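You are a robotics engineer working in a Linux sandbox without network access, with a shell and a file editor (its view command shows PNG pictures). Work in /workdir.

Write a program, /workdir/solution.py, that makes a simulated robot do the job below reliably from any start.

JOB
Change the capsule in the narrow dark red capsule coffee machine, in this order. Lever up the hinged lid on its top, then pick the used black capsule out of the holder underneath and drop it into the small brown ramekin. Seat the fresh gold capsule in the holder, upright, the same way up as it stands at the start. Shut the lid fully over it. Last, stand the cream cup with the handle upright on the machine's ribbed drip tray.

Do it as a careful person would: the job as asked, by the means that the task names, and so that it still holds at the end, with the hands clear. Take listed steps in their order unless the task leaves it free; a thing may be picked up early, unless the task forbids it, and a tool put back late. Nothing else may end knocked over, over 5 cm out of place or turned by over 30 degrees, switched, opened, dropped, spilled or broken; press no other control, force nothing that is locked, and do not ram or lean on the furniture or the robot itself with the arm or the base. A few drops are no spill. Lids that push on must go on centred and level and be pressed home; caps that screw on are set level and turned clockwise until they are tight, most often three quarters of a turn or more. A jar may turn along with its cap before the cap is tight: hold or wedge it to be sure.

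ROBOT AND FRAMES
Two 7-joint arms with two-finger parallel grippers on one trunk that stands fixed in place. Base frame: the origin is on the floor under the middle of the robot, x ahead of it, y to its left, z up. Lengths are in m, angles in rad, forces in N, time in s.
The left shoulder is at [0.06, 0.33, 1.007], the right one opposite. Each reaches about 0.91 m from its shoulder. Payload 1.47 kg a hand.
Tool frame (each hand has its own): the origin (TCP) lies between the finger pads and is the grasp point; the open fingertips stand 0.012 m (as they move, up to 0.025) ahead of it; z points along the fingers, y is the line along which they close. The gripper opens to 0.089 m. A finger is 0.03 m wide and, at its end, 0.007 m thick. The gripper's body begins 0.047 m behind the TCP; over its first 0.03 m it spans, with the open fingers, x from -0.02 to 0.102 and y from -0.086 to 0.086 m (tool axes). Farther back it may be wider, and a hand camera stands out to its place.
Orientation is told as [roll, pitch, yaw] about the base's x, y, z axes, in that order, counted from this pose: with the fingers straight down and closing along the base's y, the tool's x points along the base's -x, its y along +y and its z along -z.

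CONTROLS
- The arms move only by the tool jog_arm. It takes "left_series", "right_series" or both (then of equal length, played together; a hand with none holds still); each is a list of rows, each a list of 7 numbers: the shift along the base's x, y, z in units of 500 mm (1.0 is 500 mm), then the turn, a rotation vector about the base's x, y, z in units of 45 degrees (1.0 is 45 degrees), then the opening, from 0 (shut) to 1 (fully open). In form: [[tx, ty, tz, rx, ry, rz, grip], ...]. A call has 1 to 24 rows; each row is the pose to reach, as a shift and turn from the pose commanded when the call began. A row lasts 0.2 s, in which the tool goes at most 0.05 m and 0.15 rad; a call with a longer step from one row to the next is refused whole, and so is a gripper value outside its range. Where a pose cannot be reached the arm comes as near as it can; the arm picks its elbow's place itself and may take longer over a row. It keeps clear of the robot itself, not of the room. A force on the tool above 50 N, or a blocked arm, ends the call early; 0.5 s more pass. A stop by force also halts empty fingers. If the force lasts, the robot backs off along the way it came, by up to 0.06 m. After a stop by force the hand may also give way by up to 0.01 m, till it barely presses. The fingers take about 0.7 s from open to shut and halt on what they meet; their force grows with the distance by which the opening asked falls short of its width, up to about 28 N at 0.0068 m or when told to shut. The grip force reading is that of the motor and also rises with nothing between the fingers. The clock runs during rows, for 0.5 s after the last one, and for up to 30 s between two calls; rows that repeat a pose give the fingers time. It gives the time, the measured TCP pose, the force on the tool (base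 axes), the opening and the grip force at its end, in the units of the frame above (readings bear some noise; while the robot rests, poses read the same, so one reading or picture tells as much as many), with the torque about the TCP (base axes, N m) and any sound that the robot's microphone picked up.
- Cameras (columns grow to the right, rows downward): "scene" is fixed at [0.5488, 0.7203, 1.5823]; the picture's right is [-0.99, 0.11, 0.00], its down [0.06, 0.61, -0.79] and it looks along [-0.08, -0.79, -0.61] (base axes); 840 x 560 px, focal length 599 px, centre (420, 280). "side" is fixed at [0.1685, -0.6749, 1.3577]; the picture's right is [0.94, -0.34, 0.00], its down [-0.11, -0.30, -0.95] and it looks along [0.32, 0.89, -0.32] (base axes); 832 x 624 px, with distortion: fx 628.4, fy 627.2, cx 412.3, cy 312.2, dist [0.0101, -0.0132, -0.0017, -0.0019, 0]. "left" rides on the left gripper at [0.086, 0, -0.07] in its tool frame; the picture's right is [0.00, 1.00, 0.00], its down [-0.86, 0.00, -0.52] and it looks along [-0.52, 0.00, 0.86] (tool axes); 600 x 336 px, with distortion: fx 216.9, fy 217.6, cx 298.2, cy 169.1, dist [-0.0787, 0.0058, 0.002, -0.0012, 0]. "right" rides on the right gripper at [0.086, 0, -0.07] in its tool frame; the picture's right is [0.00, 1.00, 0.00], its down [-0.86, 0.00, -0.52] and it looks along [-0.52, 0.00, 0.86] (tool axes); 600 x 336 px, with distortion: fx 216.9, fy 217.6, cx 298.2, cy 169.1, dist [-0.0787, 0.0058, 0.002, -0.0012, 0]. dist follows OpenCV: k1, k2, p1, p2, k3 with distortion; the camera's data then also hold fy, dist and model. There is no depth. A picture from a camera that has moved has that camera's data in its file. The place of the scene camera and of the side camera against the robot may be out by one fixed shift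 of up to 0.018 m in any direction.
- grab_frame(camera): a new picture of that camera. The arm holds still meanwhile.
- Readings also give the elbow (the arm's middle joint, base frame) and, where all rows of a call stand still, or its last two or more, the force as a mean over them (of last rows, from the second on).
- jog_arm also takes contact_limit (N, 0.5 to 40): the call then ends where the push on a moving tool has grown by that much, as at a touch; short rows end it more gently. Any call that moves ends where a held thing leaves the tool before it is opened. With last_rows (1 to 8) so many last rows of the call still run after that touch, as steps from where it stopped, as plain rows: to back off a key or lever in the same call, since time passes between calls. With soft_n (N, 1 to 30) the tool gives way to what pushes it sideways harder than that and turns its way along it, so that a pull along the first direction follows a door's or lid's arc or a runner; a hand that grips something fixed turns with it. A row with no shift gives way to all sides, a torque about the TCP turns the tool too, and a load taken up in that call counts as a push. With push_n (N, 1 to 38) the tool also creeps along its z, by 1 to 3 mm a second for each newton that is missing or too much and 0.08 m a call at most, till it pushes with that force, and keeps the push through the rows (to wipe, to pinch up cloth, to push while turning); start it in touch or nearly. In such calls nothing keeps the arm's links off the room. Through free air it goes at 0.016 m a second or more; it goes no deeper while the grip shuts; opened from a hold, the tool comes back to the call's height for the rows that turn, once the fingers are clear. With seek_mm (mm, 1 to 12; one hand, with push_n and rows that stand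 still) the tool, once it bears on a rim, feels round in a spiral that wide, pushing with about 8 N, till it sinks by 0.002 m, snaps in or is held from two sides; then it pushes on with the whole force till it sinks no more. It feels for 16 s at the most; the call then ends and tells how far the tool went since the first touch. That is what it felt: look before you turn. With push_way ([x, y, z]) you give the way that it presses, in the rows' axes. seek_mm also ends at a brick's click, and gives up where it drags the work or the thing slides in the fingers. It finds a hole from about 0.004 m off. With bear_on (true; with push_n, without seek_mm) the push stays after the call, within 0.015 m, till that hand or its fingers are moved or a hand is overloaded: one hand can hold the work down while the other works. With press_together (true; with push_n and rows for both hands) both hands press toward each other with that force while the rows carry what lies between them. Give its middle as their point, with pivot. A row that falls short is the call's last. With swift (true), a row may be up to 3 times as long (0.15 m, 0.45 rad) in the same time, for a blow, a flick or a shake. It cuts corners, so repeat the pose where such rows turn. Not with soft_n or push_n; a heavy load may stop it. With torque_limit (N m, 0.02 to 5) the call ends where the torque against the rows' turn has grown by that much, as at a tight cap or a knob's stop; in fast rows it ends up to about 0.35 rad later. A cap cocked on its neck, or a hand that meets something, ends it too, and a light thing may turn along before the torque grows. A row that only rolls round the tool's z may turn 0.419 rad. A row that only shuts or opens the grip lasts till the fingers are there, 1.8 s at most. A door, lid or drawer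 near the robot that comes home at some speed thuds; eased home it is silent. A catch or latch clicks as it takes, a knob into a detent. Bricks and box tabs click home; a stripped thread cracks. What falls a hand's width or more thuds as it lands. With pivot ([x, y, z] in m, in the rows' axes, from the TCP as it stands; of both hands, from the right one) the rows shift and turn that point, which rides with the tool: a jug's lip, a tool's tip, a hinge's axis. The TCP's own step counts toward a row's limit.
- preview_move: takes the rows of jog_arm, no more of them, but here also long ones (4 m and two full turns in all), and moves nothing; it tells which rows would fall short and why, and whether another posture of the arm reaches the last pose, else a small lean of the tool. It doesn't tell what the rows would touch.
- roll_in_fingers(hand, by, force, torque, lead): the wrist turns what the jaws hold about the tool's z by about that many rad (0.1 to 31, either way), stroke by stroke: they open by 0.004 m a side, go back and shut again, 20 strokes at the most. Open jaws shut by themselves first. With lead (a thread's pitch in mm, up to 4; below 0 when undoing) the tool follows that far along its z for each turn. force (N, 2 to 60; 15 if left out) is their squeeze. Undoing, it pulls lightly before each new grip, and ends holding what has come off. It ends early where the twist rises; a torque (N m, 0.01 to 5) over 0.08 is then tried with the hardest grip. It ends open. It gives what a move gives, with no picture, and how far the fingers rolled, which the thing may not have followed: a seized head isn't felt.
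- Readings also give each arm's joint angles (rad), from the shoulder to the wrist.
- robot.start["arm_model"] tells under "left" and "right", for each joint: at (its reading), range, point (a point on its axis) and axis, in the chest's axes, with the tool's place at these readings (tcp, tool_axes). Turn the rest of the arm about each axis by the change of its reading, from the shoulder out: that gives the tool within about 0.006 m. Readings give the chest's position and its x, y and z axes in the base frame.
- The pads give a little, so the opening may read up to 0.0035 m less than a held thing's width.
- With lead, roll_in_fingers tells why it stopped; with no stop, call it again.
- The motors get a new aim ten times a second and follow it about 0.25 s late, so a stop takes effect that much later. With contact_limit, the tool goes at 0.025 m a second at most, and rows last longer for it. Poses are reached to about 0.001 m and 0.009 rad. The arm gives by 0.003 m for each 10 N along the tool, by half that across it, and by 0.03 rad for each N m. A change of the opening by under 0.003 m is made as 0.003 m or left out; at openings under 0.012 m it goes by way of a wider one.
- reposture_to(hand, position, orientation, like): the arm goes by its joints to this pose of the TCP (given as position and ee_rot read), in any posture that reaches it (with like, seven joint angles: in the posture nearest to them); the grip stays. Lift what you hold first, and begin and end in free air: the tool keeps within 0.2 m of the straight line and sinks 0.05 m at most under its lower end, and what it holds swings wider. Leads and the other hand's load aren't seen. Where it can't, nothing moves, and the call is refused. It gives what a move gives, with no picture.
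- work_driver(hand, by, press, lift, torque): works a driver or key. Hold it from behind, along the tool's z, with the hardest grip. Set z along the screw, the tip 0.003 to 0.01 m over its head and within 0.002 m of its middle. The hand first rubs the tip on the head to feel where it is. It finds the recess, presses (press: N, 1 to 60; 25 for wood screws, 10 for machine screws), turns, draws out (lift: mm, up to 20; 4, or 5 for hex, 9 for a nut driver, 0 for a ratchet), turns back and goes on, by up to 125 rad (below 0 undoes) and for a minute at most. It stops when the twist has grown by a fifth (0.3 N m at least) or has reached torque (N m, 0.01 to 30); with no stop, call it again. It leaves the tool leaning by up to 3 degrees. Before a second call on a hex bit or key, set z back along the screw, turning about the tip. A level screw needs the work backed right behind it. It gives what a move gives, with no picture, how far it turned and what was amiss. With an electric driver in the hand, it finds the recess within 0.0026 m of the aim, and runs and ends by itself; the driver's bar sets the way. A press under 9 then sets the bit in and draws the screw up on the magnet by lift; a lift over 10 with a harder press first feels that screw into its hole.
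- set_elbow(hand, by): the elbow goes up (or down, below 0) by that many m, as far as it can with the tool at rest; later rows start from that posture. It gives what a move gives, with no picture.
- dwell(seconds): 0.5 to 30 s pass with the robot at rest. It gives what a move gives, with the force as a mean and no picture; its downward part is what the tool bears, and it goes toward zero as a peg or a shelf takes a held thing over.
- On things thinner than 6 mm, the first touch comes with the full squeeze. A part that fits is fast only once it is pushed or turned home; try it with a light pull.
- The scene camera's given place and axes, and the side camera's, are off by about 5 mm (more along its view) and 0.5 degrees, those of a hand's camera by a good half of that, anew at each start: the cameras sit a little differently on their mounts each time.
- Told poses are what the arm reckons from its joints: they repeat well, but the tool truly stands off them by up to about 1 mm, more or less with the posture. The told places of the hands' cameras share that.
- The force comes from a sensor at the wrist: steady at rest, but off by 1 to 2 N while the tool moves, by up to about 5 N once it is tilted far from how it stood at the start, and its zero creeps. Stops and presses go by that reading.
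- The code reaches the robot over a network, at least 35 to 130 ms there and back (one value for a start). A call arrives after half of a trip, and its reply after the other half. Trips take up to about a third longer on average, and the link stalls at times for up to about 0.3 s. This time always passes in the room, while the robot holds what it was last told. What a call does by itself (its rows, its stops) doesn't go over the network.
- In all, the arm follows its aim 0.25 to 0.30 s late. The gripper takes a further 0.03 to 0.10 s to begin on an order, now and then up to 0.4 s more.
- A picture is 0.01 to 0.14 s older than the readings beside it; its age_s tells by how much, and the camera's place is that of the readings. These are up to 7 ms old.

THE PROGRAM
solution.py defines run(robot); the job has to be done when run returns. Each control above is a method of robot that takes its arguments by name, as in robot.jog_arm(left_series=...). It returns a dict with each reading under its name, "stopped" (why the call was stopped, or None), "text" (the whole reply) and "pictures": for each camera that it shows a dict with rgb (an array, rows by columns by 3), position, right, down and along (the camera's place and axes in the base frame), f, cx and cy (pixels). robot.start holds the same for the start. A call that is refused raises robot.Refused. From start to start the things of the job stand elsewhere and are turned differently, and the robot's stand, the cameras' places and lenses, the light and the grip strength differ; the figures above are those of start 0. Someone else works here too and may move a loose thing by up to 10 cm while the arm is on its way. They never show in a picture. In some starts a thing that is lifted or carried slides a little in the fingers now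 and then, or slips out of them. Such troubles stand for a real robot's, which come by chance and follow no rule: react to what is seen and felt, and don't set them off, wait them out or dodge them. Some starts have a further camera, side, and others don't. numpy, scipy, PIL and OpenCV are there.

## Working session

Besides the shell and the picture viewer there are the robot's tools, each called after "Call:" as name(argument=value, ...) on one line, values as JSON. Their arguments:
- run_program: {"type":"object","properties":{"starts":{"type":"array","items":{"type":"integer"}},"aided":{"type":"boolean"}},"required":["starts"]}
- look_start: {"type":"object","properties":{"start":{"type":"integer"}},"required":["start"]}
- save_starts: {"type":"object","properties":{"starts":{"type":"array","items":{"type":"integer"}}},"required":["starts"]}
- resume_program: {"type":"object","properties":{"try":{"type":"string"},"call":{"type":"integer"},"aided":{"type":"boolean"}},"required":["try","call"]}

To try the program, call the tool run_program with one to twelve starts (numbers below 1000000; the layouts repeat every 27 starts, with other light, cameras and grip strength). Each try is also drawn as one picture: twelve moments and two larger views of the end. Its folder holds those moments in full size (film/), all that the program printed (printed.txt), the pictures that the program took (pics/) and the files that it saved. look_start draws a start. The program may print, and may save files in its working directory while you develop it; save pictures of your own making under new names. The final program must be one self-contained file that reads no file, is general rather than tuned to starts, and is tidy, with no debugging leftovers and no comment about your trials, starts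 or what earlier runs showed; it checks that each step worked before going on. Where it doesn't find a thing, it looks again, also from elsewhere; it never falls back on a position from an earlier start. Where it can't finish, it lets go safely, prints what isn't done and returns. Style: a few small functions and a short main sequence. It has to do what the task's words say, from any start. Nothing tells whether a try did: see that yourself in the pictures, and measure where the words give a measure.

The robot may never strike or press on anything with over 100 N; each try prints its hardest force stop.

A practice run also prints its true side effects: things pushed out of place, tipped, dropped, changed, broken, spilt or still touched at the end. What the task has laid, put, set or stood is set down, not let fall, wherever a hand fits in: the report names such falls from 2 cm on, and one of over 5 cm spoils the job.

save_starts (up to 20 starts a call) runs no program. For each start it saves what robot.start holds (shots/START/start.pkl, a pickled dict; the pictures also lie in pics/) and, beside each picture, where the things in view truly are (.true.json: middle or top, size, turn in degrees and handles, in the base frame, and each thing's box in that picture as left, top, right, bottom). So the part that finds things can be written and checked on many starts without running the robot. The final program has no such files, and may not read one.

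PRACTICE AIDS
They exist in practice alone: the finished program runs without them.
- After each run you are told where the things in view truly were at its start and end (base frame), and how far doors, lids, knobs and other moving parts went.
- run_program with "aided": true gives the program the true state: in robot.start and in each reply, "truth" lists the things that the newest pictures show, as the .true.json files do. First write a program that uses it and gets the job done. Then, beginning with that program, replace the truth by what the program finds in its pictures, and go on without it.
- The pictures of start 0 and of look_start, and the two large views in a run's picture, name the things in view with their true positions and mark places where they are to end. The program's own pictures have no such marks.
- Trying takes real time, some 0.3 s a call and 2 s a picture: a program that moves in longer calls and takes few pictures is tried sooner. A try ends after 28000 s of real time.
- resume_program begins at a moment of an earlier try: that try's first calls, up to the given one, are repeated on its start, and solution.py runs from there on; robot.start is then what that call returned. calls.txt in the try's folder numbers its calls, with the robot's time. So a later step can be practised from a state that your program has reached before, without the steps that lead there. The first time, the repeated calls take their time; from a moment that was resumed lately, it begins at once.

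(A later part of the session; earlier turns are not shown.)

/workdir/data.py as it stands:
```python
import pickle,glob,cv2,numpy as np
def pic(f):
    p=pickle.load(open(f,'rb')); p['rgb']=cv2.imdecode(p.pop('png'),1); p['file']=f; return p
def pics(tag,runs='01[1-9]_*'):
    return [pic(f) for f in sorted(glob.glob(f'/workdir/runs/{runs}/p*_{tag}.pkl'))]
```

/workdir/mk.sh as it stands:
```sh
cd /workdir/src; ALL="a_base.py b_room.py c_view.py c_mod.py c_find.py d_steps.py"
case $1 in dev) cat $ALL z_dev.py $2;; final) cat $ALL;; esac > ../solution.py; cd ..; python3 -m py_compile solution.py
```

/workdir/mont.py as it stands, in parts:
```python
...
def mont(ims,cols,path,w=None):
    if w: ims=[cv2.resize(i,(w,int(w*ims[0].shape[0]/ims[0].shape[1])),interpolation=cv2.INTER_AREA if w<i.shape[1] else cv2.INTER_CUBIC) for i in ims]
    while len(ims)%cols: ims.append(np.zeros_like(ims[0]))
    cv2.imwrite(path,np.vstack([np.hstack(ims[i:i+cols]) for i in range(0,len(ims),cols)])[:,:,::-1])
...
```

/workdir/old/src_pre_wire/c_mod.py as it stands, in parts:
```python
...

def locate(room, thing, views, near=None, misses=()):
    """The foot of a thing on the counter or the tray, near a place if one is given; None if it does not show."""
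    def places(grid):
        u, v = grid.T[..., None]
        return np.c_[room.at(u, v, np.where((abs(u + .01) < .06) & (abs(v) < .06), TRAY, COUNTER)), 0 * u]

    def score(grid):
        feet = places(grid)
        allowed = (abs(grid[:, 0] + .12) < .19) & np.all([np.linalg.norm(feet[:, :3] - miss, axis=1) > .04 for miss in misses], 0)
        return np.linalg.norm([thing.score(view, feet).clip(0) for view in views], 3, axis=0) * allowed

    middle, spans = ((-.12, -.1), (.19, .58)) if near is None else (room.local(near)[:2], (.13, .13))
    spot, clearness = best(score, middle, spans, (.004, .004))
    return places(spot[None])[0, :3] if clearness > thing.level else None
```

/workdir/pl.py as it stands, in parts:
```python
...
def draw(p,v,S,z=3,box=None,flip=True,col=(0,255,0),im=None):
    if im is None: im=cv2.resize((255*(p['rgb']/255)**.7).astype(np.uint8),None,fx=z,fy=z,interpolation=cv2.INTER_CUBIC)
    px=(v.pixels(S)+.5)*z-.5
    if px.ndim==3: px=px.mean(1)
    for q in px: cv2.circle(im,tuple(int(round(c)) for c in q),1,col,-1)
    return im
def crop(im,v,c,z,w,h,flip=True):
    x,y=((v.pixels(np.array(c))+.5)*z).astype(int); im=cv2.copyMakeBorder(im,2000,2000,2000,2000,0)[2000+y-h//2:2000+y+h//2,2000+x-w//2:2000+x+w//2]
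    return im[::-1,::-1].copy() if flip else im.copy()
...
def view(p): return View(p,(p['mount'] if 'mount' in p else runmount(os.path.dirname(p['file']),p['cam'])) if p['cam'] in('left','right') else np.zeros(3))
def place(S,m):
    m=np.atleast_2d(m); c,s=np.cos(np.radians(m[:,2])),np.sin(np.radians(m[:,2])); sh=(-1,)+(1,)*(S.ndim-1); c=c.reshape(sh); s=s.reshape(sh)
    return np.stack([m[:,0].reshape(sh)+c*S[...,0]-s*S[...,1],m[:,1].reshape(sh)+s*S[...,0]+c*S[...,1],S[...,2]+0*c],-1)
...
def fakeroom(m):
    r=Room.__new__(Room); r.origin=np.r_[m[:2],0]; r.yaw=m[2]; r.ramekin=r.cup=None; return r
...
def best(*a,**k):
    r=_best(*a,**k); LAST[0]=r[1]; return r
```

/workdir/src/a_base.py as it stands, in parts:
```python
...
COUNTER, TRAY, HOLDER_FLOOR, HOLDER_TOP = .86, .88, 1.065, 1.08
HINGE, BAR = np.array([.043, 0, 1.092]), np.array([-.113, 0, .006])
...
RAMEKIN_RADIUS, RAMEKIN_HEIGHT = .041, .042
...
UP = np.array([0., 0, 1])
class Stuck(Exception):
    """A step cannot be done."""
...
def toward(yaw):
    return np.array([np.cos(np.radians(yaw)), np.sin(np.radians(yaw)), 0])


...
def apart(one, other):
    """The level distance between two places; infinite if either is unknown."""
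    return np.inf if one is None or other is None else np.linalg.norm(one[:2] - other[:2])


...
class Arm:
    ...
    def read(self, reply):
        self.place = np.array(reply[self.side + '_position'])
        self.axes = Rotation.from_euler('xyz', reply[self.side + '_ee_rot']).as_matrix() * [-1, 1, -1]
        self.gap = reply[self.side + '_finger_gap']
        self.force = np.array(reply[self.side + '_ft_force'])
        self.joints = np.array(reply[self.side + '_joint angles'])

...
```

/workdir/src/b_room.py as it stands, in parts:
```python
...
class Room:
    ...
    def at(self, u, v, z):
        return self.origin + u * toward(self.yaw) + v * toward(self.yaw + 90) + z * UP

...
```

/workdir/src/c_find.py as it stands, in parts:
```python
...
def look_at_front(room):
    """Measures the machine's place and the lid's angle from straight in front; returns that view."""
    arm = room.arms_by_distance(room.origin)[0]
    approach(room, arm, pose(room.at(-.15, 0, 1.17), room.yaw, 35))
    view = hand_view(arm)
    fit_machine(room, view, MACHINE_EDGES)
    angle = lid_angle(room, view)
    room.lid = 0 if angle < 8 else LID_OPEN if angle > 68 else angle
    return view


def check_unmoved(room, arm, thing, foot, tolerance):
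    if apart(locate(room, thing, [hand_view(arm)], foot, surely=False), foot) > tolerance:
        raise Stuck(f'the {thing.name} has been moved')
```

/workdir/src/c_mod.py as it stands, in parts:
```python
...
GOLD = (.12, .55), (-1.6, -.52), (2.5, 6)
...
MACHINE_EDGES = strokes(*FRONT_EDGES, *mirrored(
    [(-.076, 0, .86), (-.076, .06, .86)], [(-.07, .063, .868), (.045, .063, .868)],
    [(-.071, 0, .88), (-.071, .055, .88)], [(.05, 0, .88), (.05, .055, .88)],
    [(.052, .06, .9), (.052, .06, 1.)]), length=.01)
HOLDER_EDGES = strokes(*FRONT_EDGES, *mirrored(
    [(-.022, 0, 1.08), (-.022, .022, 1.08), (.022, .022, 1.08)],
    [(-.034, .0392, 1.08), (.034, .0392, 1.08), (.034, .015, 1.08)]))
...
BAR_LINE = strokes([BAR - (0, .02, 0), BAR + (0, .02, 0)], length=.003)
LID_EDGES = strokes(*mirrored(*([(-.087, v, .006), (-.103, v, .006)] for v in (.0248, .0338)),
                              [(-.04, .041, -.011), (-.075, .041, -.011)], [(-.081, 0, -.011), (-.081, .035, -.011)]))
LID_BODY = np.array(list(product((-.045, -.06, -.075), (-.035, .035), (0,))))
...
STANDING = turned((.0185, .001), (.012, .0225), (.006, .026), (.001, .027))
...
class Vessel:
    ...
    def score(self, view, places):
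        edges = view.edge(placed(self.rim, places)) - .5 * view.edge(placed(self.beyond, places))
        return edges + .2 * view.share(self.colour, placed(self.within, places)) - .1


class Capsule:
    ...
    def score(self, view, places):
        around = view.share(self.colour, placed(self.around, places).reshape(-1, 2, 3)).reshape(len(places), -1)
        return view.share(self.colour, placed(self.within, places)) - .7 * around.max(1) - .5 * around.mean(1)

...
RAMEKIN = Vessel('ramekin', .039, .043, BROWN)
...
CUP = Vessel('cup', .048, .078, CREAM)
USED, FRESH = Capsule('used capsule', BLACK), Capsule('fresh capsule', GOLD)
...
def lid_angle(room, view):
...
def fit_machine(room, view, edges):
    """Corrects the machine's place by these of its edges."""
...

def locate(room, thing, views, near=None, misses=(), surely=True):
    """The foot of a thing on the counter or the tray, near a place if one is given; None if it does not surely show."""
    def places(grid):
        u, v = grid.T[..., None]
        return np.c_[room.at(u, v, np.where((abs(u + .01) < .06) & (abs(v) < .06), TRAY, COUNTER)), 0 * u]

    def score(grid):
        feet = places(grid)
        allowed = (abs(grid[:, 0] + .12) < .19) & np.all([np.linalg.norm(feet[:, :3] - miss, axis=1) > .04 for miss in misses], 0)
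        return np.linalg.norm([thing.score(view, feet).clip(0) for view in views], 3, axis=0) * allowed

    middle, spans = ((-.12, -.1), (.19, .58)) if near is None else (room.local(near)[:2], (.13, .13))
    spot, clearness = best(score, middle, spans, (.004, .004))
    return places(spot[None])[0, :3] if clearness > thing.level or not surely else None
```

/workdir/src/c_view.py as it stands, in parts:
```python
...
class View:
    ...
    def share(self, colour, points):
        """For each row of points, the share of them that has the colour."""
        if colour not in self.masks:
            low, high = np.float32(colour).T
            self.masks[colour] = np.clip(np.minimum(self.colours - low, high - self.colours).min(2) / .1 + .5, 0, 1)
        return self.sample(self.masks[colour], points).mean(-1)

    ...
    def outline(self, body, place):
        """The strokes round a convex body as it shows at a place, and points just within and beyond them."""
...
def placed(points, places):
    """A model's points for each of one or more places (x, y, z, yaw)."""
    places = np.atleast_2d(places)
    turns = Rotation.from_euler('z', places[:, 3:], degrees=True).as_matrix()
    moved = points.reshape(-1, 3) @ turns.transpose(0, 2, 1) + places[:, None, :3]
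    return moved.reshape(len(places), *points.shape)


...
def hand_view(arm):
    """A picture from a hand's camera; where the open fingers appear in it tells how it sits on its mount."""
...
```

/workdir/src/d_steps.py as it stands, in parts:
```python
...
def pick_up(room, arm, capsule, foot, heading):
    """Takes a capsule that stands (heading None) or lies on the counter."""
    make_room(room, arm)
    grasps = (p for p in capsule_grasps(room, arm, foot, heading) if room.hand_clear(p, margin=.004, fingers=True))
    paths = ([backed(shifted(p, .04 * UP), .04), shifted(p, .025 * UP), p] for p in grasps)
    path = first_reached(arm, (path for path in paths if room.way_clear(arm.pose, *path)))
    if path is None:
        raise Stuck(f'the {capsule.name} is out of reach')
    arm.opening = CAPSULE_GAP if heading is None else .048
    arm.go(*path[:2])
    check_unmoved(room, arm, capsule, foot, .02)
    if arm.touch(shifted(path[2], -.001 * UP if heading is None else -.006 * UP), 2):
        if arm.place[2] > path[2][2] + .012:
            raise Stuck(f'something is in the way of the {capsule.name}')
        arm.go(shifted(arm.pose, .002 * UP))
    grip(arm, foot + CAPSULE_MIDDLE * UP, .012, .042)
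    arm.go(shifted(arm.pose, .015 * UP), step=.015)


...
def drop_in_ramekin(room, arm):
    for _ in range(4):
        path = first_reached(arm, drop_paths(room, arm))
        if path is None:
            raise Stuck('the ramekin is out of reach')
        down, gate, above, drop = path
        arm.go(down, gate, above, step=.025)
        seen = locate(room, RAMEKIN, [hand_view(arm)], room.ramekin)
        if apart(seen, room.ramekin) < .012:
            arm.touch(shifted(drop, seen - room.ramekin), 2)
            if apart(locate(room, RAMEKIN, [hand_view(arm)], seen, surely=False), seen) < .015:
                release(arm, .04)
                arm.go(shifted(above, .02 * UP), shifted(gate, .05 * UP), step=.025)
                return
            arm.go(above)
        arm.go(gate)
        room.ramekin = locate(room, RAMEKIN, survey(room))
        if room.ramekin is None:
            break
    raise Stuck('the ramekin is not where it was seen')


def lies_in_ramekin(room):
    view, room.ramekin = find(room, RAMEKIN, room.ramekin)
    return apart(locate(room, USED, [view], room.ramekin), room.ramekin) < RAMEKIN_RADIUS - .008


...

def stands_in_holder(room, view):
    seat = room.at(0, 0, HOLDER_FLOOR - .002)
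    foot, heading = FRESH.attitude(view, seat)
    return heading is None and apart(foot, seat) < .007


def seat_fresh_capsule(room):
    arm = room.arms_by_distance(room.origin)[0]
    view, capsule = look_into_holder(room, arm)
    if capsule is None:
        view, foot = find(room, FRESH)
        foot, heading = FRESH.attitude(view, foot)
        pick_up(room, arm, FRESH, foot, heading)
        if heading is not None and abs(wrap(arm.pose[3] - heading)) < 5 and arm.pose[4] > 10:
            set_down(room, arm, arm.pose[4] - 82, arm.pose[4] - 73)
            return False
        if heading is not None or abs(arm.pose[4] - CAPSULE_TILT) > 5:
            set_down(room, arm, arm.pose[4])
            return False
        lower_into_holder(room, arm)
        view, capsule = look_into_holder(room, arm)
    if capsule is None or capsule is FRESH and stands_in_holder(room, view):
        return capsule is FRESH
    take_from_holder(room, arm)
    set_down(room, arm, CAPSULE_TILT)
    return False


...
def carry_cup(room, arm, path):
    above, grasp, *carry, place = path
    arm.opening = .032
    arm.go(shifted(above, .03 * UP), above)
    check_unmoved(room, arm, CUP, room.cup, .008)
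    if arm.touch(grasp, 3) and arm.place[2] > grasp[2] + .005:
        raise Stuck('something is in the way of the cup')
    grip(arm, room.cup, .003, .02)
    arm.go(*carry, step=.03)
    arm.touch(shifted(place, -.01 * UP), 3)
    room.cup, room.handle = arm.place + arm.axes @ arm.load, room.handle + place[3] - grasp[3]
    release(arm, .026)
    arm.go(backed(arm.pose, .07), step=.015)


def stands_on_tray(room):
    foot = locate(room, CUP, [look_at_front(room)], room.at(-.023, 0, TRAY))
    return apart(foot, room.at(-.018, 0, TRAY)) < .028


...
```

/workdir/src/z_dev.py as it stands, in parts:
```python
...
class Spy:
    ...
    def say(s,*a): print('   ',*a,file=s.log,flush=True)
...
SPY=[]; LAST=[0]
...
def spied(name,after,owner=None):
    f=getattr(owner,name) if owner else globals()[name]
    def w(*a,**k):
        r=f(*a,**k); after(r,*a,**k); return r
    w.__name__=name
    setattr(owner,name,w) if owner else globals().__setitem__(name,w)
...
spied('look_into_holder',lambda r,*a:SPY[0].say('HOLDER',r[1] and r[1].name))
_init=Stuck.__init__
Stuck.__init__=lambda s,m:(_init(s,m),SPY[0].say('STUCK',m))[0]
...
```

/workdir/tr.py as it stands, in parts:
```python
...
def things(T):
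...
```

```bash
cd /workdir && grep -v " jog \| rep " runs/015_start0/log.txt | cut -c1-200 | sed -n 20,75p; echo; grep -n -B8 -A14 "left the tool" runs/015_start16/log.txt | cut -c1-260 | head -60
```

```text
55 pic 9 right survey<look_round 
56 pic 10 scene survey<look_round 
    AFAR err [1.5 4. ] 0.0
    LOC dish 3 err [ 4.  -5.5] 0.49
    LOC cup 3 err [ 1.2 -1.4] 0.39
    LOC ramekin 3 err [  0.  -14.5] 0.63
59 pic 11 left look_into_holder<remove_used_capsule 
    FIT holder err [1. 1.] 0.0 0.38
    HOLDER used capsule
67 pic 12 left drop_in_ramekin<remove_used_capsule 
    LOC ramekin 1 err [3.  0.5] 0.35
69 pic 13 left drop_in_ramekin<remove_used_capsule 
    LOC ramekin 1 err [2.  0.5] 0.36
75 pic 14 left find<lies_in_ramekin 
    LOC ramekin 1 err [2.  0.5] 0.42
    LOC used capsule 1 err [-89.    5.5] 0.78
79 pic 15 left survey<look_round 
80 pic 16 right survey<look_round 
81 pic 17 scene survey<look_round 
    AFAR err [1.5 1.5] 0.0
    LOC dish 3 err [ 4. -6.] 0.49
    LOC cup 3 err [ 1.2 -0.9] 0.39
    LOC ramekin 3 err [  0. -14.] 0.64
84 pic 18 left look_into_holder<remove_used_capsule 
    FIT holder err [1. 1.] 0.0 0.36
    HOLDER None
88 pic 19 left find<lies_in_ramekin 
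    LOC ramekin 1 err [2.  0.5] 0.4
    LOC used capsule 1 err [-94.    4.5] 0.86
    LOC used capsule 3 err [4. 0.] 0.76
92 pic 20 left find<remove_used_capsule 
    LOC used capsule 1 err [ 3. -0.] 0.78
    ATT used capsule err [0.5 0.5] None {'centre': [0.475, 0.039, 0.877], 'yaw': 175.0, 'tilt': 0, 'foot_top_z': [0.864, 0.891]}
    STUCK the used capsule is out of reach
98 pic 21 left survey<look_round 
99 pic 22 right survey<look_round 
100 pic 23 scene survey<look_round 
    AFAR err [ 1.5 -3.5] 0.0
    LOC dish 3 err [ 4. -6.] 0.5
    LOC cup 3 err [ 1.2 -0.9] 0.4
    LOC ramekin 3 err [  1. -14.] 0.63
106 pic 24 left look_into_holder<remove_used_capsule 
    FIT holder err [-0.   0.5] 0.8 0.36
    HOLDER None
110 pic 25 left find<lies_in_ramekin 
    LOC ramekin 1 err [2.  0.5] 0.43
    LOC used capsule 1 err [-93.1  11.3] 0.83
    LOC used capsule 3 err [ 4.4 -3.2] 0.76
114 pic 26 left find<remove_used_capsule 
    LOC used capsule 1 err [ 0.4 -3.3] 0.78
    ATT used capsule err [0.4 0.2] None {'centre': [0.475, 0.039, 0.877], 'yaw': 175.0, 'tilt': 0, 'foot_top_z': [0.864, 0.891]}
    STUCK the used capsule is out of reach
120 pic 27 left survey<look_round 
121 pic 28 right survey<look_round 
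122 pic 29 scene survey<look_round 
    AFAR err [1.5 4. ] 0.0

165-148 pic 30 right look_into_holder<seat_fresh_capsule 
166-    FIT holder err [0. 1.] -0.1 0.46
167-    HOLDER fresh capsule
168-    ATT fresh capsule err [-2.  2.] 130.0 {'centre': [0.621, -0.423, 1.078], 'yaw': 165.0, 'tilt': 0, 'foot_top_z': [1.065, 1.092]}
169-149 225.9 jog r take_from_holder<seat_fresh_capsule [ 0.619  -0.4222  1.127 ] F [-0.4  0.   0.2] o 0 g 0.0403 q [ 0.7 -0.  -0.8  1.8 -0.4  1.  -2.2]   
170-150 227.9 jog r touch<take_from_holder [ 0.6189 -0.4221  1.1076] F [-0.3  0.   0.7] o 1 g 0.0403 q [ 0.7 -0.  -0.8  1.8 -0.4  1.  -2.2] STOP 7 (right hand): touch  
171-151 228.8 jog r take_from_holder<seat_fresh_capsule [ 0.6188 -0.422   1.1085] F [-0.4  0.   0. ] o 0 g 0.0403 q [ 0.7 -0.  -0.8  1.8 -0.4  1.  -2.2]   
172-152 230.0 jog r fingers<grip [ 0.619  -0.422   1.1088] F [-0.4  0.1  0.3] o 1 g 0.024 q [ 0.7 -0.  -0.8  1.8 -0.4  1.  -2.2]   gold[0.62,-0.424,1.079]/0/165.0
173:153 231.2 jog r take_from_holder<seat_fresh_capsule [ 0.6096 -0.4109  1.136 ] F [-0.6  0.1  0.2] o 1 g 0.0 q [ 0.8 -0.  -0.7  1.8 -0.4  1.1 -2.2] STOP 5 (right hand): the held thing left the tool  gold[0.619,-0.426,1.078]/0/166.0
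174:    STUCK the right arm was stopped on its way (stopped in row 5 (right hand): the held thing left the tool; the commanded pose is now the measured one)
175-154 232.9 jog r let_go [ 0.5881 -0.3896  1.1882] F [-0.3  0.1  0.1] o 1 g 0.0 q [ 0.8 -0.1 -0.7  1.7 -0.5  1.3 -2.2]   
176-155 234.1 jog r withdraw<let_go [ 0.5137 -0.3152  1.1877] F [-0.5 -0.1 -0.4] o 1 g 0.0 q [ 0.8 -0.3 -0.4  1.8 -0.6  1.4 -1.9]   
177-157 236.6 jog r withdraw<let_go [ 0.3297 -0.2799  1.2501] F [0.6 0.1 0.1] o 1 g 0.0 q [ 1.  -0.6 -0.4  1.6 -0.2  2.  -2.4]   
178-158 237.8 jog l survey<look_round [0.3292 0.3798 1.2488] F [ 0.2 -0.7 -0.5] o 1 g 0.089 q [ 0.8 -0.6 -0.5  1.6 -0.3  2.  -2.6]   
179-159 239.8 jog r survey<look_round [ 0.3294 -0.1807  1.2509] F [-0.2 -0.4  0.1] o 1 g 0.0883 q [ 1.  -0.4 -0.3  1.6 -0.1  2.  -2.2]   
180-160 pic 31 left survey<look_round 
181-161 pic 32 right survey<look_round 
182-162 pic 33 scene survey<look_round 
183-    AFAR err [-5.  3.] -1.0
184-    LOC dish 3 err [-5.   2.8] 0.45
185-    LOC cup 3 err [0.4 2.8] 0.4
186-    LOC ramekin 3 err [-2.7  0.9] 0.53
187-163 247.1 jog l withdraw<look_into_holder [0.3294 0.3797 1.2488] F [-0.6 -0.7  0.4] o 1 g 0.089 q [ 0.8 -0.6 -0.5  1.6 -0.3  2.  -2.6]   
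188-165 248.4 jog l withdraw<look_into_holder [0.3293 0.279  1.2493] F [ 0.  -0.6 -0.6] o 0 g 0.089 q [ 0.8 -0.5 -0.3  1.6 -0.2  2.  -2.4]   
```

```bash
cd /workdir && cat > show.py <<'E'
import sys,glob,cv2,numpy as np
from data import pic; from mont import mont
ims=[]
for a in sys.argv[3:]:
    r,ks=a.split(':')
    for k in ks.split(','):
        p=pic(glob.glob(f'runs/{r}/p{int(k):02d}_*.pkl')[0]); im=(255*(p['rgb']/255)**.8).astype(np.uint8)
        im=im[::-1,::-1].copy() if p['cam']!='scene' else cv2.resize(im,(600,336)); cv2.putText(im,f'{r}:{k}',(5,15),0,.5,(0,255,0)); ims.append(im)
mont(ims,int(sys.argv[2]),sys.argv[1])
E
python3 show.py v/a.png 3 015_start7:6,7,11,13,14,18,20,27,28
```

```text
(no output)
```

View /workdir/v/a.png

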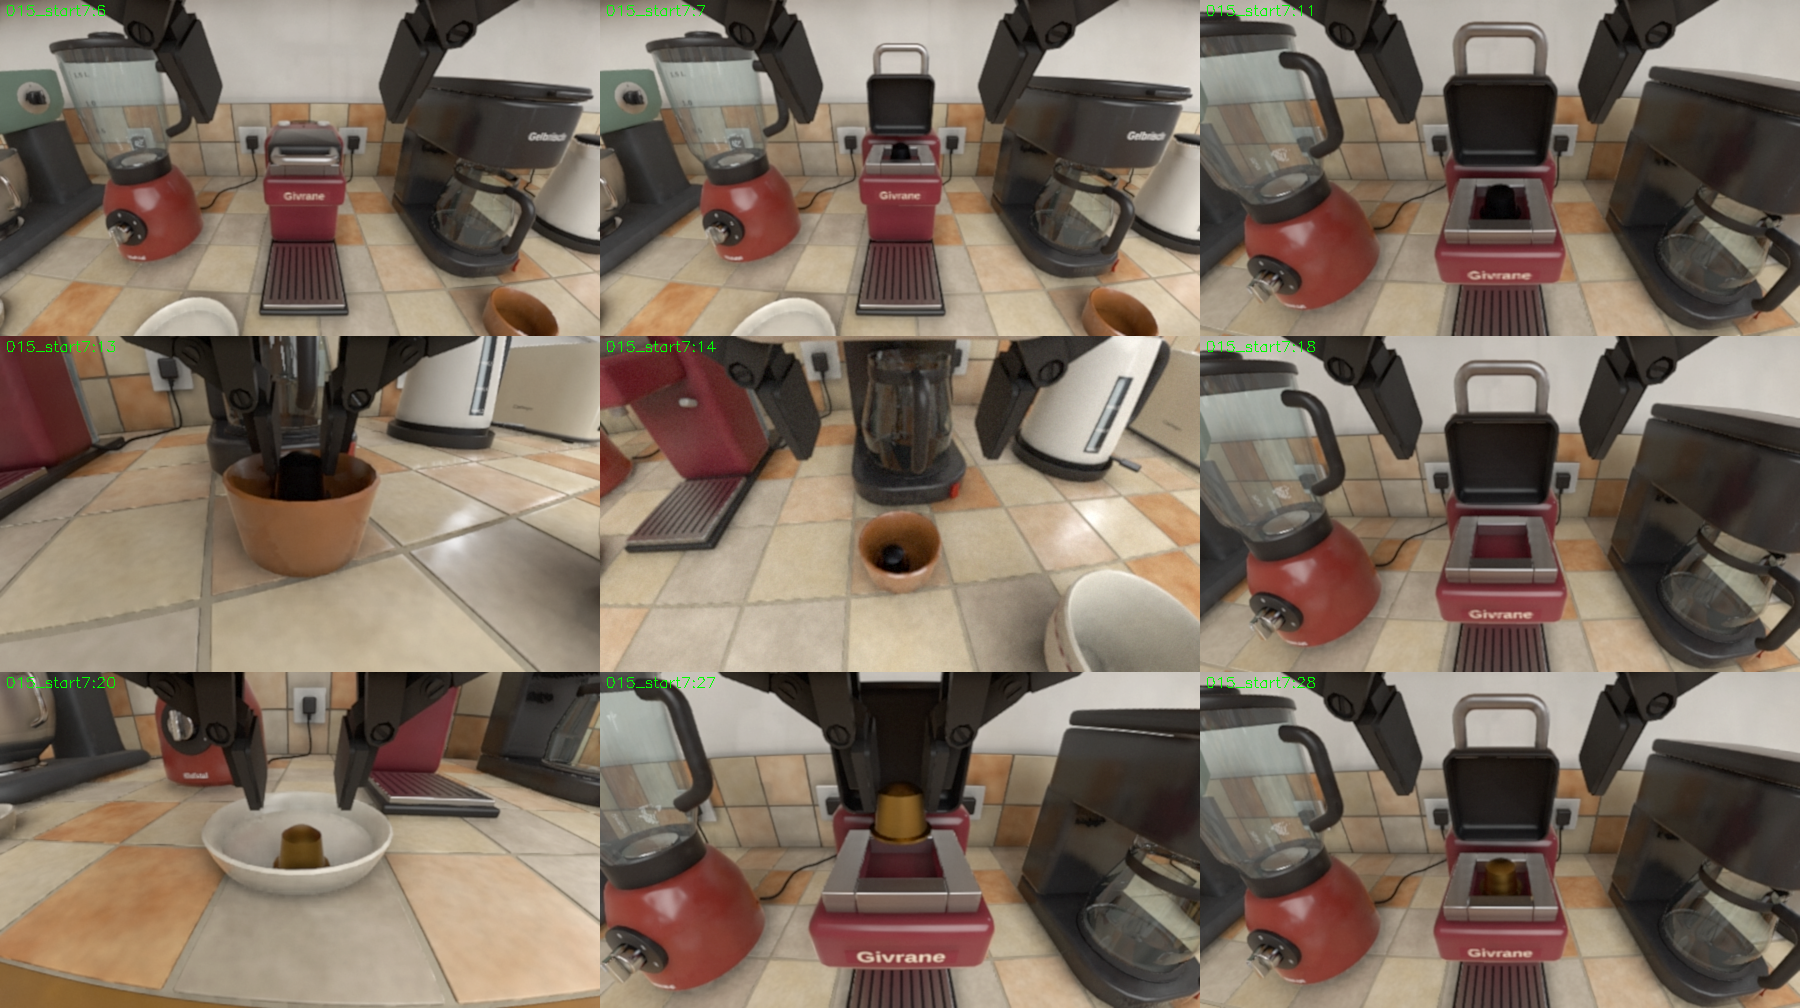

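```bash
cd /workdir && cat > t_lid.py <<'E'
from pl import *
P=pics('look_at_front_*'); ims=[]
for p in P:
    v=view(p); o=things(p['T']); r=fakeroom(o['machine']); fit_machine(r,v,MACHINE_EDGES); a=o['lid']
    turn=Rotation.from_euler('y',a,degrees=True).as_matrix(); bar=BAR_LINE@turn.T
    L=placed(HINGE+np.r_[LID_EDGES@turn.T,bar+.0047*UP,bar-.0047*UP],np.r_[r.origin,r.yaw])[0]
    im=draw(p,v,L,z=6); im=draw(p,v,placed(MACHINE_EDGES,np.r_[r.origin,r.yaw])[0],z=6,im=im,col=(0,255,255))
    ims.append(crop(im,v,r.at(-.02,0,1.11),6,560,1000)); print(p['file'],a,lid_angle(r,v))
mont(ims[:3]+ims[-3:-2]+ims[3:4][:0],4,'v/a.png')
E
python3 t_lid.py
```

```text
/workdir/runs/015_start0/p06_look_at_front_left.pkl -0.0 5
/workdir/runs/015_start0/p07_look_at_front_left.pkl 80.0 78
/workdir/runs/015_start16/p06_look_at_front_right.pkl -0.0 1
/workdir/runs/015_start16/p07_look_at_front_right.pkl 78.6 75
/workdir/runs/015_start7/p06_look_at_front_left.pkl -0.0 5
/workdir/runs/015_start7/p07_look_at_front_left.pkl 80.0 74
```

View /workdir/v/a.png

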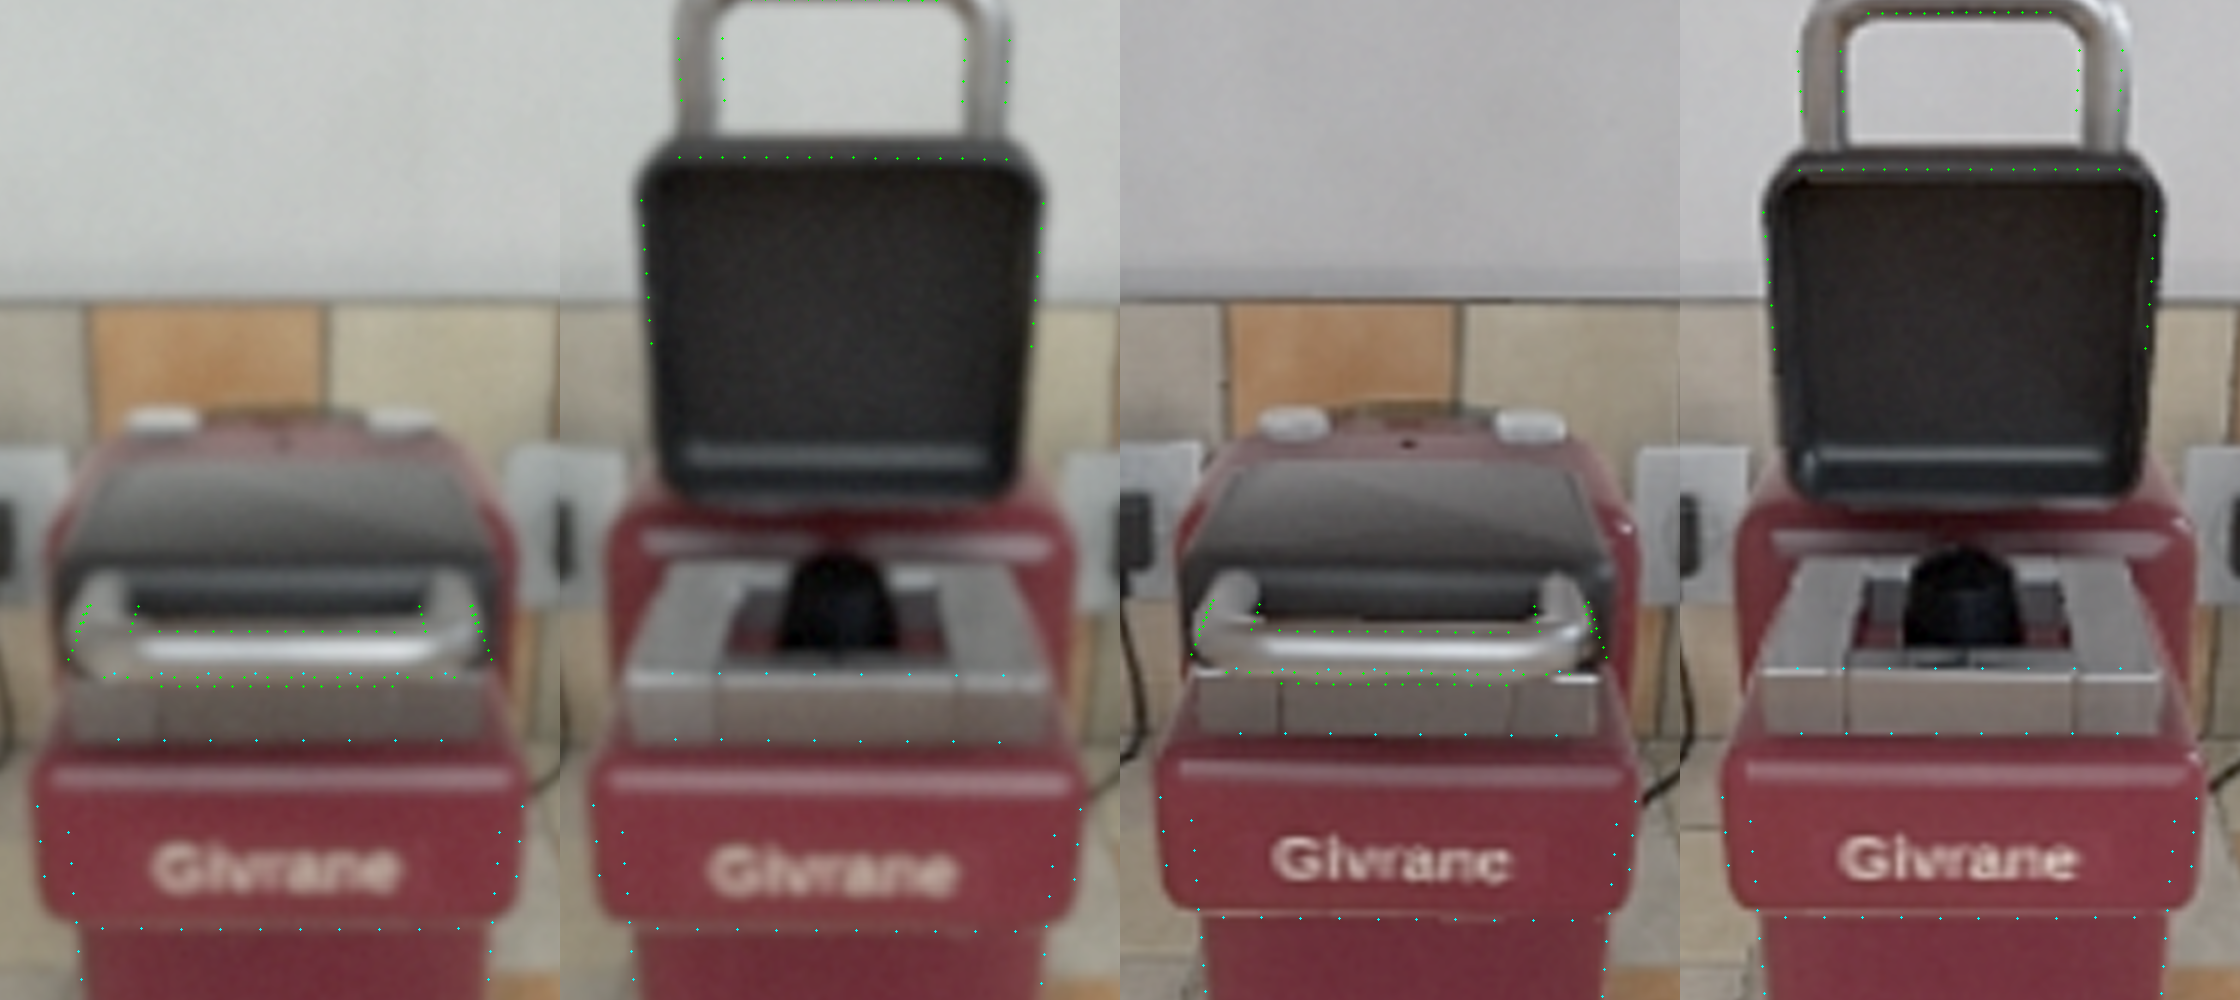

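```bash
cd /workdir && python3 - <<'E'
s=open('src/c_mod.py').read()
s=s.replace("[(-.081, 0, -.011), (-.081, .035, -.011)]))","[(-.08, 0, .012), (-.08, .03, .012)]))")
s=s.replace("def locate(room, thing, views, near=None, misses=(), surely=True):","def locate(room, thing, views, near=None, misses=()):").replace("None if it does not surely show","None if it does not show").replace(" if clearness > thing.level or not surely else None"," if score > thing.level else None").replace("spot, clearness = best(score, middle","spot, score = best(scores, middle").replace("    def score(grid):\n        feet","    def scores(grid):\n        feet")
s=s.replace("def locate(room",'''def clearness(thing, view, foot, span):
    """How clearly a thing shows within this span of a place."""
    return best(lambda places: thing.score(view, places), np.r_[foot, 0], (span, span, 0, 0), (.002, .002, 1, 1), 1)[1]


def locate(room''')
open('src/c_mod.py','w').write(s)
E
cat > t_k.py <<'E'
from pl import *
print('lid',[(lid_angle(r,v),o['lid']) for p in pics('look_at_front_*')+pics('machine_*','013*') for v,o in [(view(p),things(p['T']))] for r in [fakeroom(o['machine'])] if not fit_machine(r,v,MACHINE_EDGES)])
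def st(name,P,thing,key,span,cond=lambda p,o:True):
    A=[];B=[]
    for p in P:
        v=view(p); o=things(p['T'])
        if key not in o or not cond(p,o): continue
        f=o[key].copy(); f[2]=COUNTER; A.append(clearness(thing,v,f,span)); B.append([max(clearness(thing,v,f+d*toward(a),span) for a in range(0,360,45)) for d in(.015,.03,.05)])
    print(name,len(A),'true',np.percentile(A,[0,10,50]),'moved15/30/50',np.max(B,0),np.median(B,0))
st('goldhover',pics('check_unmoved_*')+[p for p in pics('gold_[lr]*','013*') if p['position'][2]<.97],FRESH,'gold',.002)
st('cuphover',[p for p in pics('cup_*') if p['position'][2]<=1.03],CUP,'cup',.004)
st('ramlow',pics('drop_in_ramekin_*'),RAMEKIN,'ramekin',.006)
for p in pics('find_*'):
    o=things(p['T']); v=view(p)
    if np.linalg.norm((v.place-o['ramekin'])[:2])<.1: print(round(clearness(USED,v,o['ramekin']*[1,1,0]+COUNTER*UP,.02),2),round(apart(o.get('used'),o['ramekin']),3),end='; ')
print()
def upright(room,view):
    lines,within,beyond=view.outline(STANDING,np.r_[room.at(0,0,HOLDER_FLOOR),0]); k=lines[:,:,2].min(1)>HOLDER_FLOOR+.008
    return best(lambda s:view.share(GOLD,placed(within[k],s))-view.share(GOLD,placed(beyond[k],s)),0,(.004,.004,0,0),(.001,.001,1,1),1)
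for p in pics('seated_*','013*')+pics('look_into_holder_*'):
    o=things(p['T']); v=view(p); r=fakeroom(o['machine']); fit_machine(r,v,HOLDER_EDGES)
    if o['gold'][2]>1:
        s,a=upright(r,v); r.origin=r.origin+.008*UP; print((s[:2]*1000).tolist(),round(a,2),round(upright(r,v)[1],2),end='; ')
E
time python3 t_k.py
```

```text
lid [(1, -0.0), (76, 80.0), (1, -0.0), (75, 78.6), (1, -0.0), (71, 80.0), (0, -0.0), (1, -0.0), (1, -0.0), (3, -0.0), (0, -0.0), (0, -0.0), (1, -0.0), (0, -0.0), (0, -0.0)]
goldhover 29 true [0.52 0.55 0.92] moved15/30/50 [0.98 0.43 0.14] [0.75 0.03 0.  ]
cuphover 9 true [0.26 0.28 0.38] moved15/30/50 [0.29 0.2  0.15] [0.22 0.16 0.13]
ramlow 6 true [0.29 0.3  0.34] moved15/30/50 [0.16 0.08 0.05] [0.12 0.04 0.01]
0.05 inf; 0.72 0.003; 0.71 0.003; 0.76 0.003; 0.74 0.003; 0.76 0.003; 0.75 0.003; 0.5 0.003; 0.0 inf; 0.78 0.009; 0.0 inf; 
[1.0, 0.0] 0.8 0.26; [1.0, -1.0] 0.75 0.23; [0.0, 0.0] 0.81 0.29; [3.0, 3.0] 0.78 0.28; [-3.0, -1.0] 0.75 0.31; [-4.0, -2.0] 0.87 0.3; [3.0, -1.0] 0.83 0.29; [0.0, -1.0] 0.83 0.31; [2.0, 2.0] 0.73 0.26; [2.0, 0.0] 0.79 0.28; [1.0, -1.0] 0.78 0.26; [1.0, -1.0] 0.77 0.26; [1.0, 0.0] 0.82 0.27; [1.0, 0.0] 0.75 0.27; [2.0, -1.0] 0.74 0.23; [2.0, -1.0] 0.81 0.3; [0.0, -1.0] 0.79 0.33; [0.0, -3.0] 0.8 0.36; [0.0, -2.0] 0.79 0.24; [0.0, 0.0] 0.81 0.28; [1.0, -1.0] 0.82 0.28; [2.0, 0.0] 0.79 0.28; [2.0, 0.0] 0.73 0.27; [2.0, 0.0] 0.78 0.22; [2.0, 0.0] 0.73 0.22; [3.0, -1.0] 0.75 0.28; [2.0, 0.0] 0.73 0.24; 
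real	0m12.845s
user	0m12.712s
sys	0m0.217s
```

```bash
cd /workdir && python3 - <<'E'
s=open('src/c_mod.py').read()
a=s.index('def clearness'); b=s.index('def locate(')
s=s[:a]+'''def shows_at(thing, view, foot, span=.004):
    """Whether a thing shows within this span of the place where it should be."""
    _, score = best(lambda places: thing.score(view, places), np.r_[foot, 0], (span, span, 0, 0), (.002, .002, 1, 1), 1)
    return score > .8 * thing.level


'''+s[b:]
open('src/c_mod.py','w').write(s)
s=open('src/c_find.py').read()
s=s[:s.index('def check_unmoved')]
s=s.replace("angle > 68","angle > 62")
open('src/c_find.py','w').write(s)
s=open('src/d_steps.py').read()
s=s.replace("    check_unmoved(room, arm, capsule, foot, .02)\n","    if not shows_at(capsule, hand_view(arm), foot):\n        raise Stuck(f'the {capsule.name} has been moved')\n")
s=s.replace("    check_unmoved(room, arm, CUP, room.cup, .008)\n","    if not shows_at(CUP, hand_view(arm), room.cup):\n        raise Stuck('the cup has been moved')\n")
s=s.replace("if apart(locate(room, RAMEKIN, [hand_view(arm)], seen, surely=False), seen) < .015:","if shows_at(RAMEKIN, hand_view(arm), seen):")
s=s.replace("return apart(locate(room, USED, [view], room.ramekin), room.ramekin) < RAMEKIN_RADIUS - .008","return shows_at(USED, view, room.ramekin, .02)")
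a=s.index('def stands_in_holder'); b=s.index('def seat_fresh_capsule')
s=s[:a]+'''def stands_in_holder(room, view):
    """Whether the gold that shows above the holder's rim has the outline of a standing capsule."""
    _, within, beyond = view.outline(STANDING, np.r_[room.at(0, 0, HOLDER_FLOOR), 0])
    seen = beyond[:, 2] > HOLDER_FLOOR + .009

    def score(shifts):
        return view.share(GOLD, placed(within[seen], shifts)) - view.share(GOLD, placed(beyond[seen], shifts))

    return best(score, 0, (.004, .004, 0, 0), (.001, .001, 1, 1), 1)[1] > .5


'''+s[b:]
s=s.replace('''    foot = locate(room, CUP, [look_at_front(room)], room.at(-.023, 0, TRAY))
    return apart(foot, room.at(-.018, 0, TRAY)) < .028
''','''    return shows_at(CUP, look_at_front(room), room.at(-.023, 0, TRAY), .02)
''')
open('src/d_steps.py','w').write(s)
s=open('src/z_dev.py').read()
s=s.replace("_init=Stuck","spied('shows_at',lambda r,t,*a:SPY[0].say('SHOWS',t.name,r,LAST[0]))\nspied('stands_in_holder',lambda r,*a:SPY[0].say('UPRIGHT',r,LAST[0]))\n_init=Stuck")
open('src/z_dev.py','w').write(s)
E
sh mk.sh dev; sed -n '/look_at_front<open_lid/,/pic 7/p' runs/015_start16/log.txt | cut -c1-200 | head -50
```

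```text
19 23.5 jog r look_at_front<open_lid [ 0.5074 -0.3139  1.1699] F [-0.2  0.5 -0.1] o 1 g 0.089 q [ 1.  -0.4 -0.5  2.  -0.8  1.4 -1.8]   
20 pic 6 right look_at_front<open_lid 
    FIT front err [-2.   2.5] 0.2 0.47
    LID 1 -0.0
21 24.6 jog r withdraw<open_lid [ 0.5073 -0.314   1.17  ] F [-0.2  0.2  0. ] o 1 g 0.089 q [ 1.  -0.4 -0.5  2.  -0.8  1.4 -1.8]   
23 27.1 jog r withdraw<open_lid [ 0.3293 -0.2806  1.2501] F [-0.4 -0.1 -0.2] o 0 g 0.089 q [ 1.2 -0.6 -0.5  1.6 -0.3  2.  -2.3]   
24 28.8 rep r unwind<withdraw [ 0.3301 -0.2801  1.2498] F [-0.2  0.2  0. ] o 0 g 0.089 q [ 0.4 -0.5 -0.1  1.6 -0.1  2.  -2.6]   
26 33.5 jog l touch_tray<open_lid [ 0.4753 -0.0916  1.0756] F [ 0.4 -0.7 -0.8] o 0 g 0.0 q [ 1.  -0.  -0.2  2.  -0.3  0.5 -1.6]   
27 36.7 jog l touch_tray<open_lid [ 0.5922 -0.3315  0.9217] F [-0.1 -0.2 -1.1] o 0 g 0.0 q [ 0.8  1.   0.1  1.2  0.1  0.  -1.7]   
28 39.0 jog l touch<touch_tray [ 0.592  -0.3314  0.899 ] F [-0.5 -0.3 -0.4] o 0 g 0.0 q [ 0.8  1.   0.1  1.2  0.   0.  -1.7] STOP 9 (left hand): touch  
29 43.8 jog r pinch_bar<open_lid [ 0.4183 -0.3147  1.1513] F [-0.2  0.3 -0.2] o 1 g 0.0323 q [-0.  -1.   0.2  2.6 -0.3  0.7 -1.4]   
30 48.6 jog r pinch_bar<open_lid [ 0.5225 -0.353   1.0956] F [-0.2  0.9 -0.5] o 1 g 0.0323 q [-0.  -0.6  0.1  2.7 -2.5  0.7  1.1]   
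31 50.6 jog r pinch_bar<open_lid [ 0.5557 -0.3652  1.0971] F [-0.1  0.8 -0.4] o 1 g 0.0323 q [-0.  -0.4  0.1  2.6 -2.5  0.8  1.1]   
32 51.7 jog r fingers<pinch_bar [ 0.5556 -0.3652  1.0971] F [-0.3  0.9 -0.3] o 1 g 0.0163 q [-0.  -0.4  0.1  2.6 -2.5  0.8  1.1]   
33 52.7 jog r fingers<pinch_bar [ 0.5556 -0.3652  1.0974] F [-0.3  0.8  0.1] o 1 g 0.0099 q [-0.  -0.4  0.1  2.6 -2.5  0.8  1.1]   
34 55.3 jog l release_catch<open_lid [ 0.5917 -0.3313  0.8989] F [-14.7  15.9  28.1] o 3 g 0.0 q [ 0.8  1.   0.1  1.2  0.  -0.1 -1.7]   ne lid0.0
35 56.1 jog r pull_bar<release_catch [ 0.5556 -0.3652  1.0974] F [ 4.5 -2.1 -6.4] o 36 g 0.0099 q [-0.  -0.4  0.1  2.6 -2.5  0.8  1.1]   
36 57.0 jog r pull_bar<release_catch [ 0.5564 -0.3663  1.0979] F [  5.   -1.7 -12.4] o 32 g 0.0099 q [-0.  -0.4  0.1  2.6 -2.5  0.7  1.1]   ne lid0.1 holder[0.62,-0.422,1.065]//-135.0
37 57.8 jog r pull_bar<release_catch [ 0.5565 -0.3664  1.0982] F [  2.   -2.2 -17.3] o 32 g 0.0102 q [-0.  -0.4  0.1  2.6 -2.5  0.7  1.1]   
38 58.7 jog r pull_bar<release_catch [ 0.5567 -0.3668  1.0986] F [  4.1  -0.7 -22.9] o 31 g 0.0102 q [-0.  -0.4  0.1  2.6 -2.5  0.7  1.1]   ne lid0.2
39 59.5 jog r pull_bar<release_catch [ 0.559 -0.369  1.124] F [-0.6 -4.9 -1.9] o 30 g 0.0099 q [-0.1 -0.4  0.1  2.6 -2.5  0.7  1.1]   ne lid13.9 holder[0.62,-0.423,1.065]//-135.0
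40 63.9 jog r swing_lid<open_lid [ 0.626  -0.4356  1.2136] F [-2.6  0.7  2.6] o 31 g 0.0099 q [ 0.2 -0.3 -0.4  2.1 -0.4  0.4 -0.8]   ne lid78.6
41 65.9 jog r fingers<release_bar [ 0.6276 -0.4372  1.2114] F [-0.4  0.2 -0.4] o 31 g 0.0317 q [ 0.2 -0.3 -0.4  2.1 -0.4  0.4 -0.9]   
42 67.4 jog r release_bar<open_lid [ 0.5709 -0.4218  1.2498] F [-0.1  0.1 -0.3] o 30 g 0.0317 q [ 0.2 -0.5 -0.3  2.1 -0.5  0.5 -0.8]   
43 69.2 jog l open_lid [ 0.593  -0.3316  0.905 ] F [-0.3 -0.2 -1. ] o 1 g 0.0 q [ 0.8  1.   0.1  1.1  0.   0.  -1.7]   
44 70.7 jog l open_lid [ 0.5397 -0.2585  0.9957] F [ 0.  -0.5 -0.9] o 1 g 0.0 q [ 0.7  0.6  0.2  1.7  0.  -0.1 -1.7]   
45 71.9 jog l withdraw<look_at_front [ 0.5397 -0.2584  1.059 ] F [-0.1 -0.3 -0.4] o 0 g 0.0 q [ 0.7  0.5  0.2  1.6  0.   0.1 -1.7]   
47 76.6 jog l withdraw<look_at_front [0.3949 0.1124 1.1907] F [-0.2 -0.5 -0.6] o 0 g 0.0 q [ 0.9 -0.4 -0.1  1.9 -0.2  1.4 -2. ]   
48 79.0 jog l withdraw<look_at_front [0.3291 0.2799 1.2494] F [-0.1 -0.7 -0.3] o 0 g 0.0 q [ 0.8 -0.5 -0.4  1.6 -0.2  2.  -2.4]   
50 84.1 jog r look_at_front<open_lid [ 0.5101 -0.3133  1.1707] F [-0.5  0.3  0.1] o 1 g 0.089 q [ 0.5 -0.4 -0.2  2.  -0.6  1.3 -1.9]   
51 pic 7 right look_at_front<open_lid used[0.62,-0.423,1.078]/0/135.0
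```

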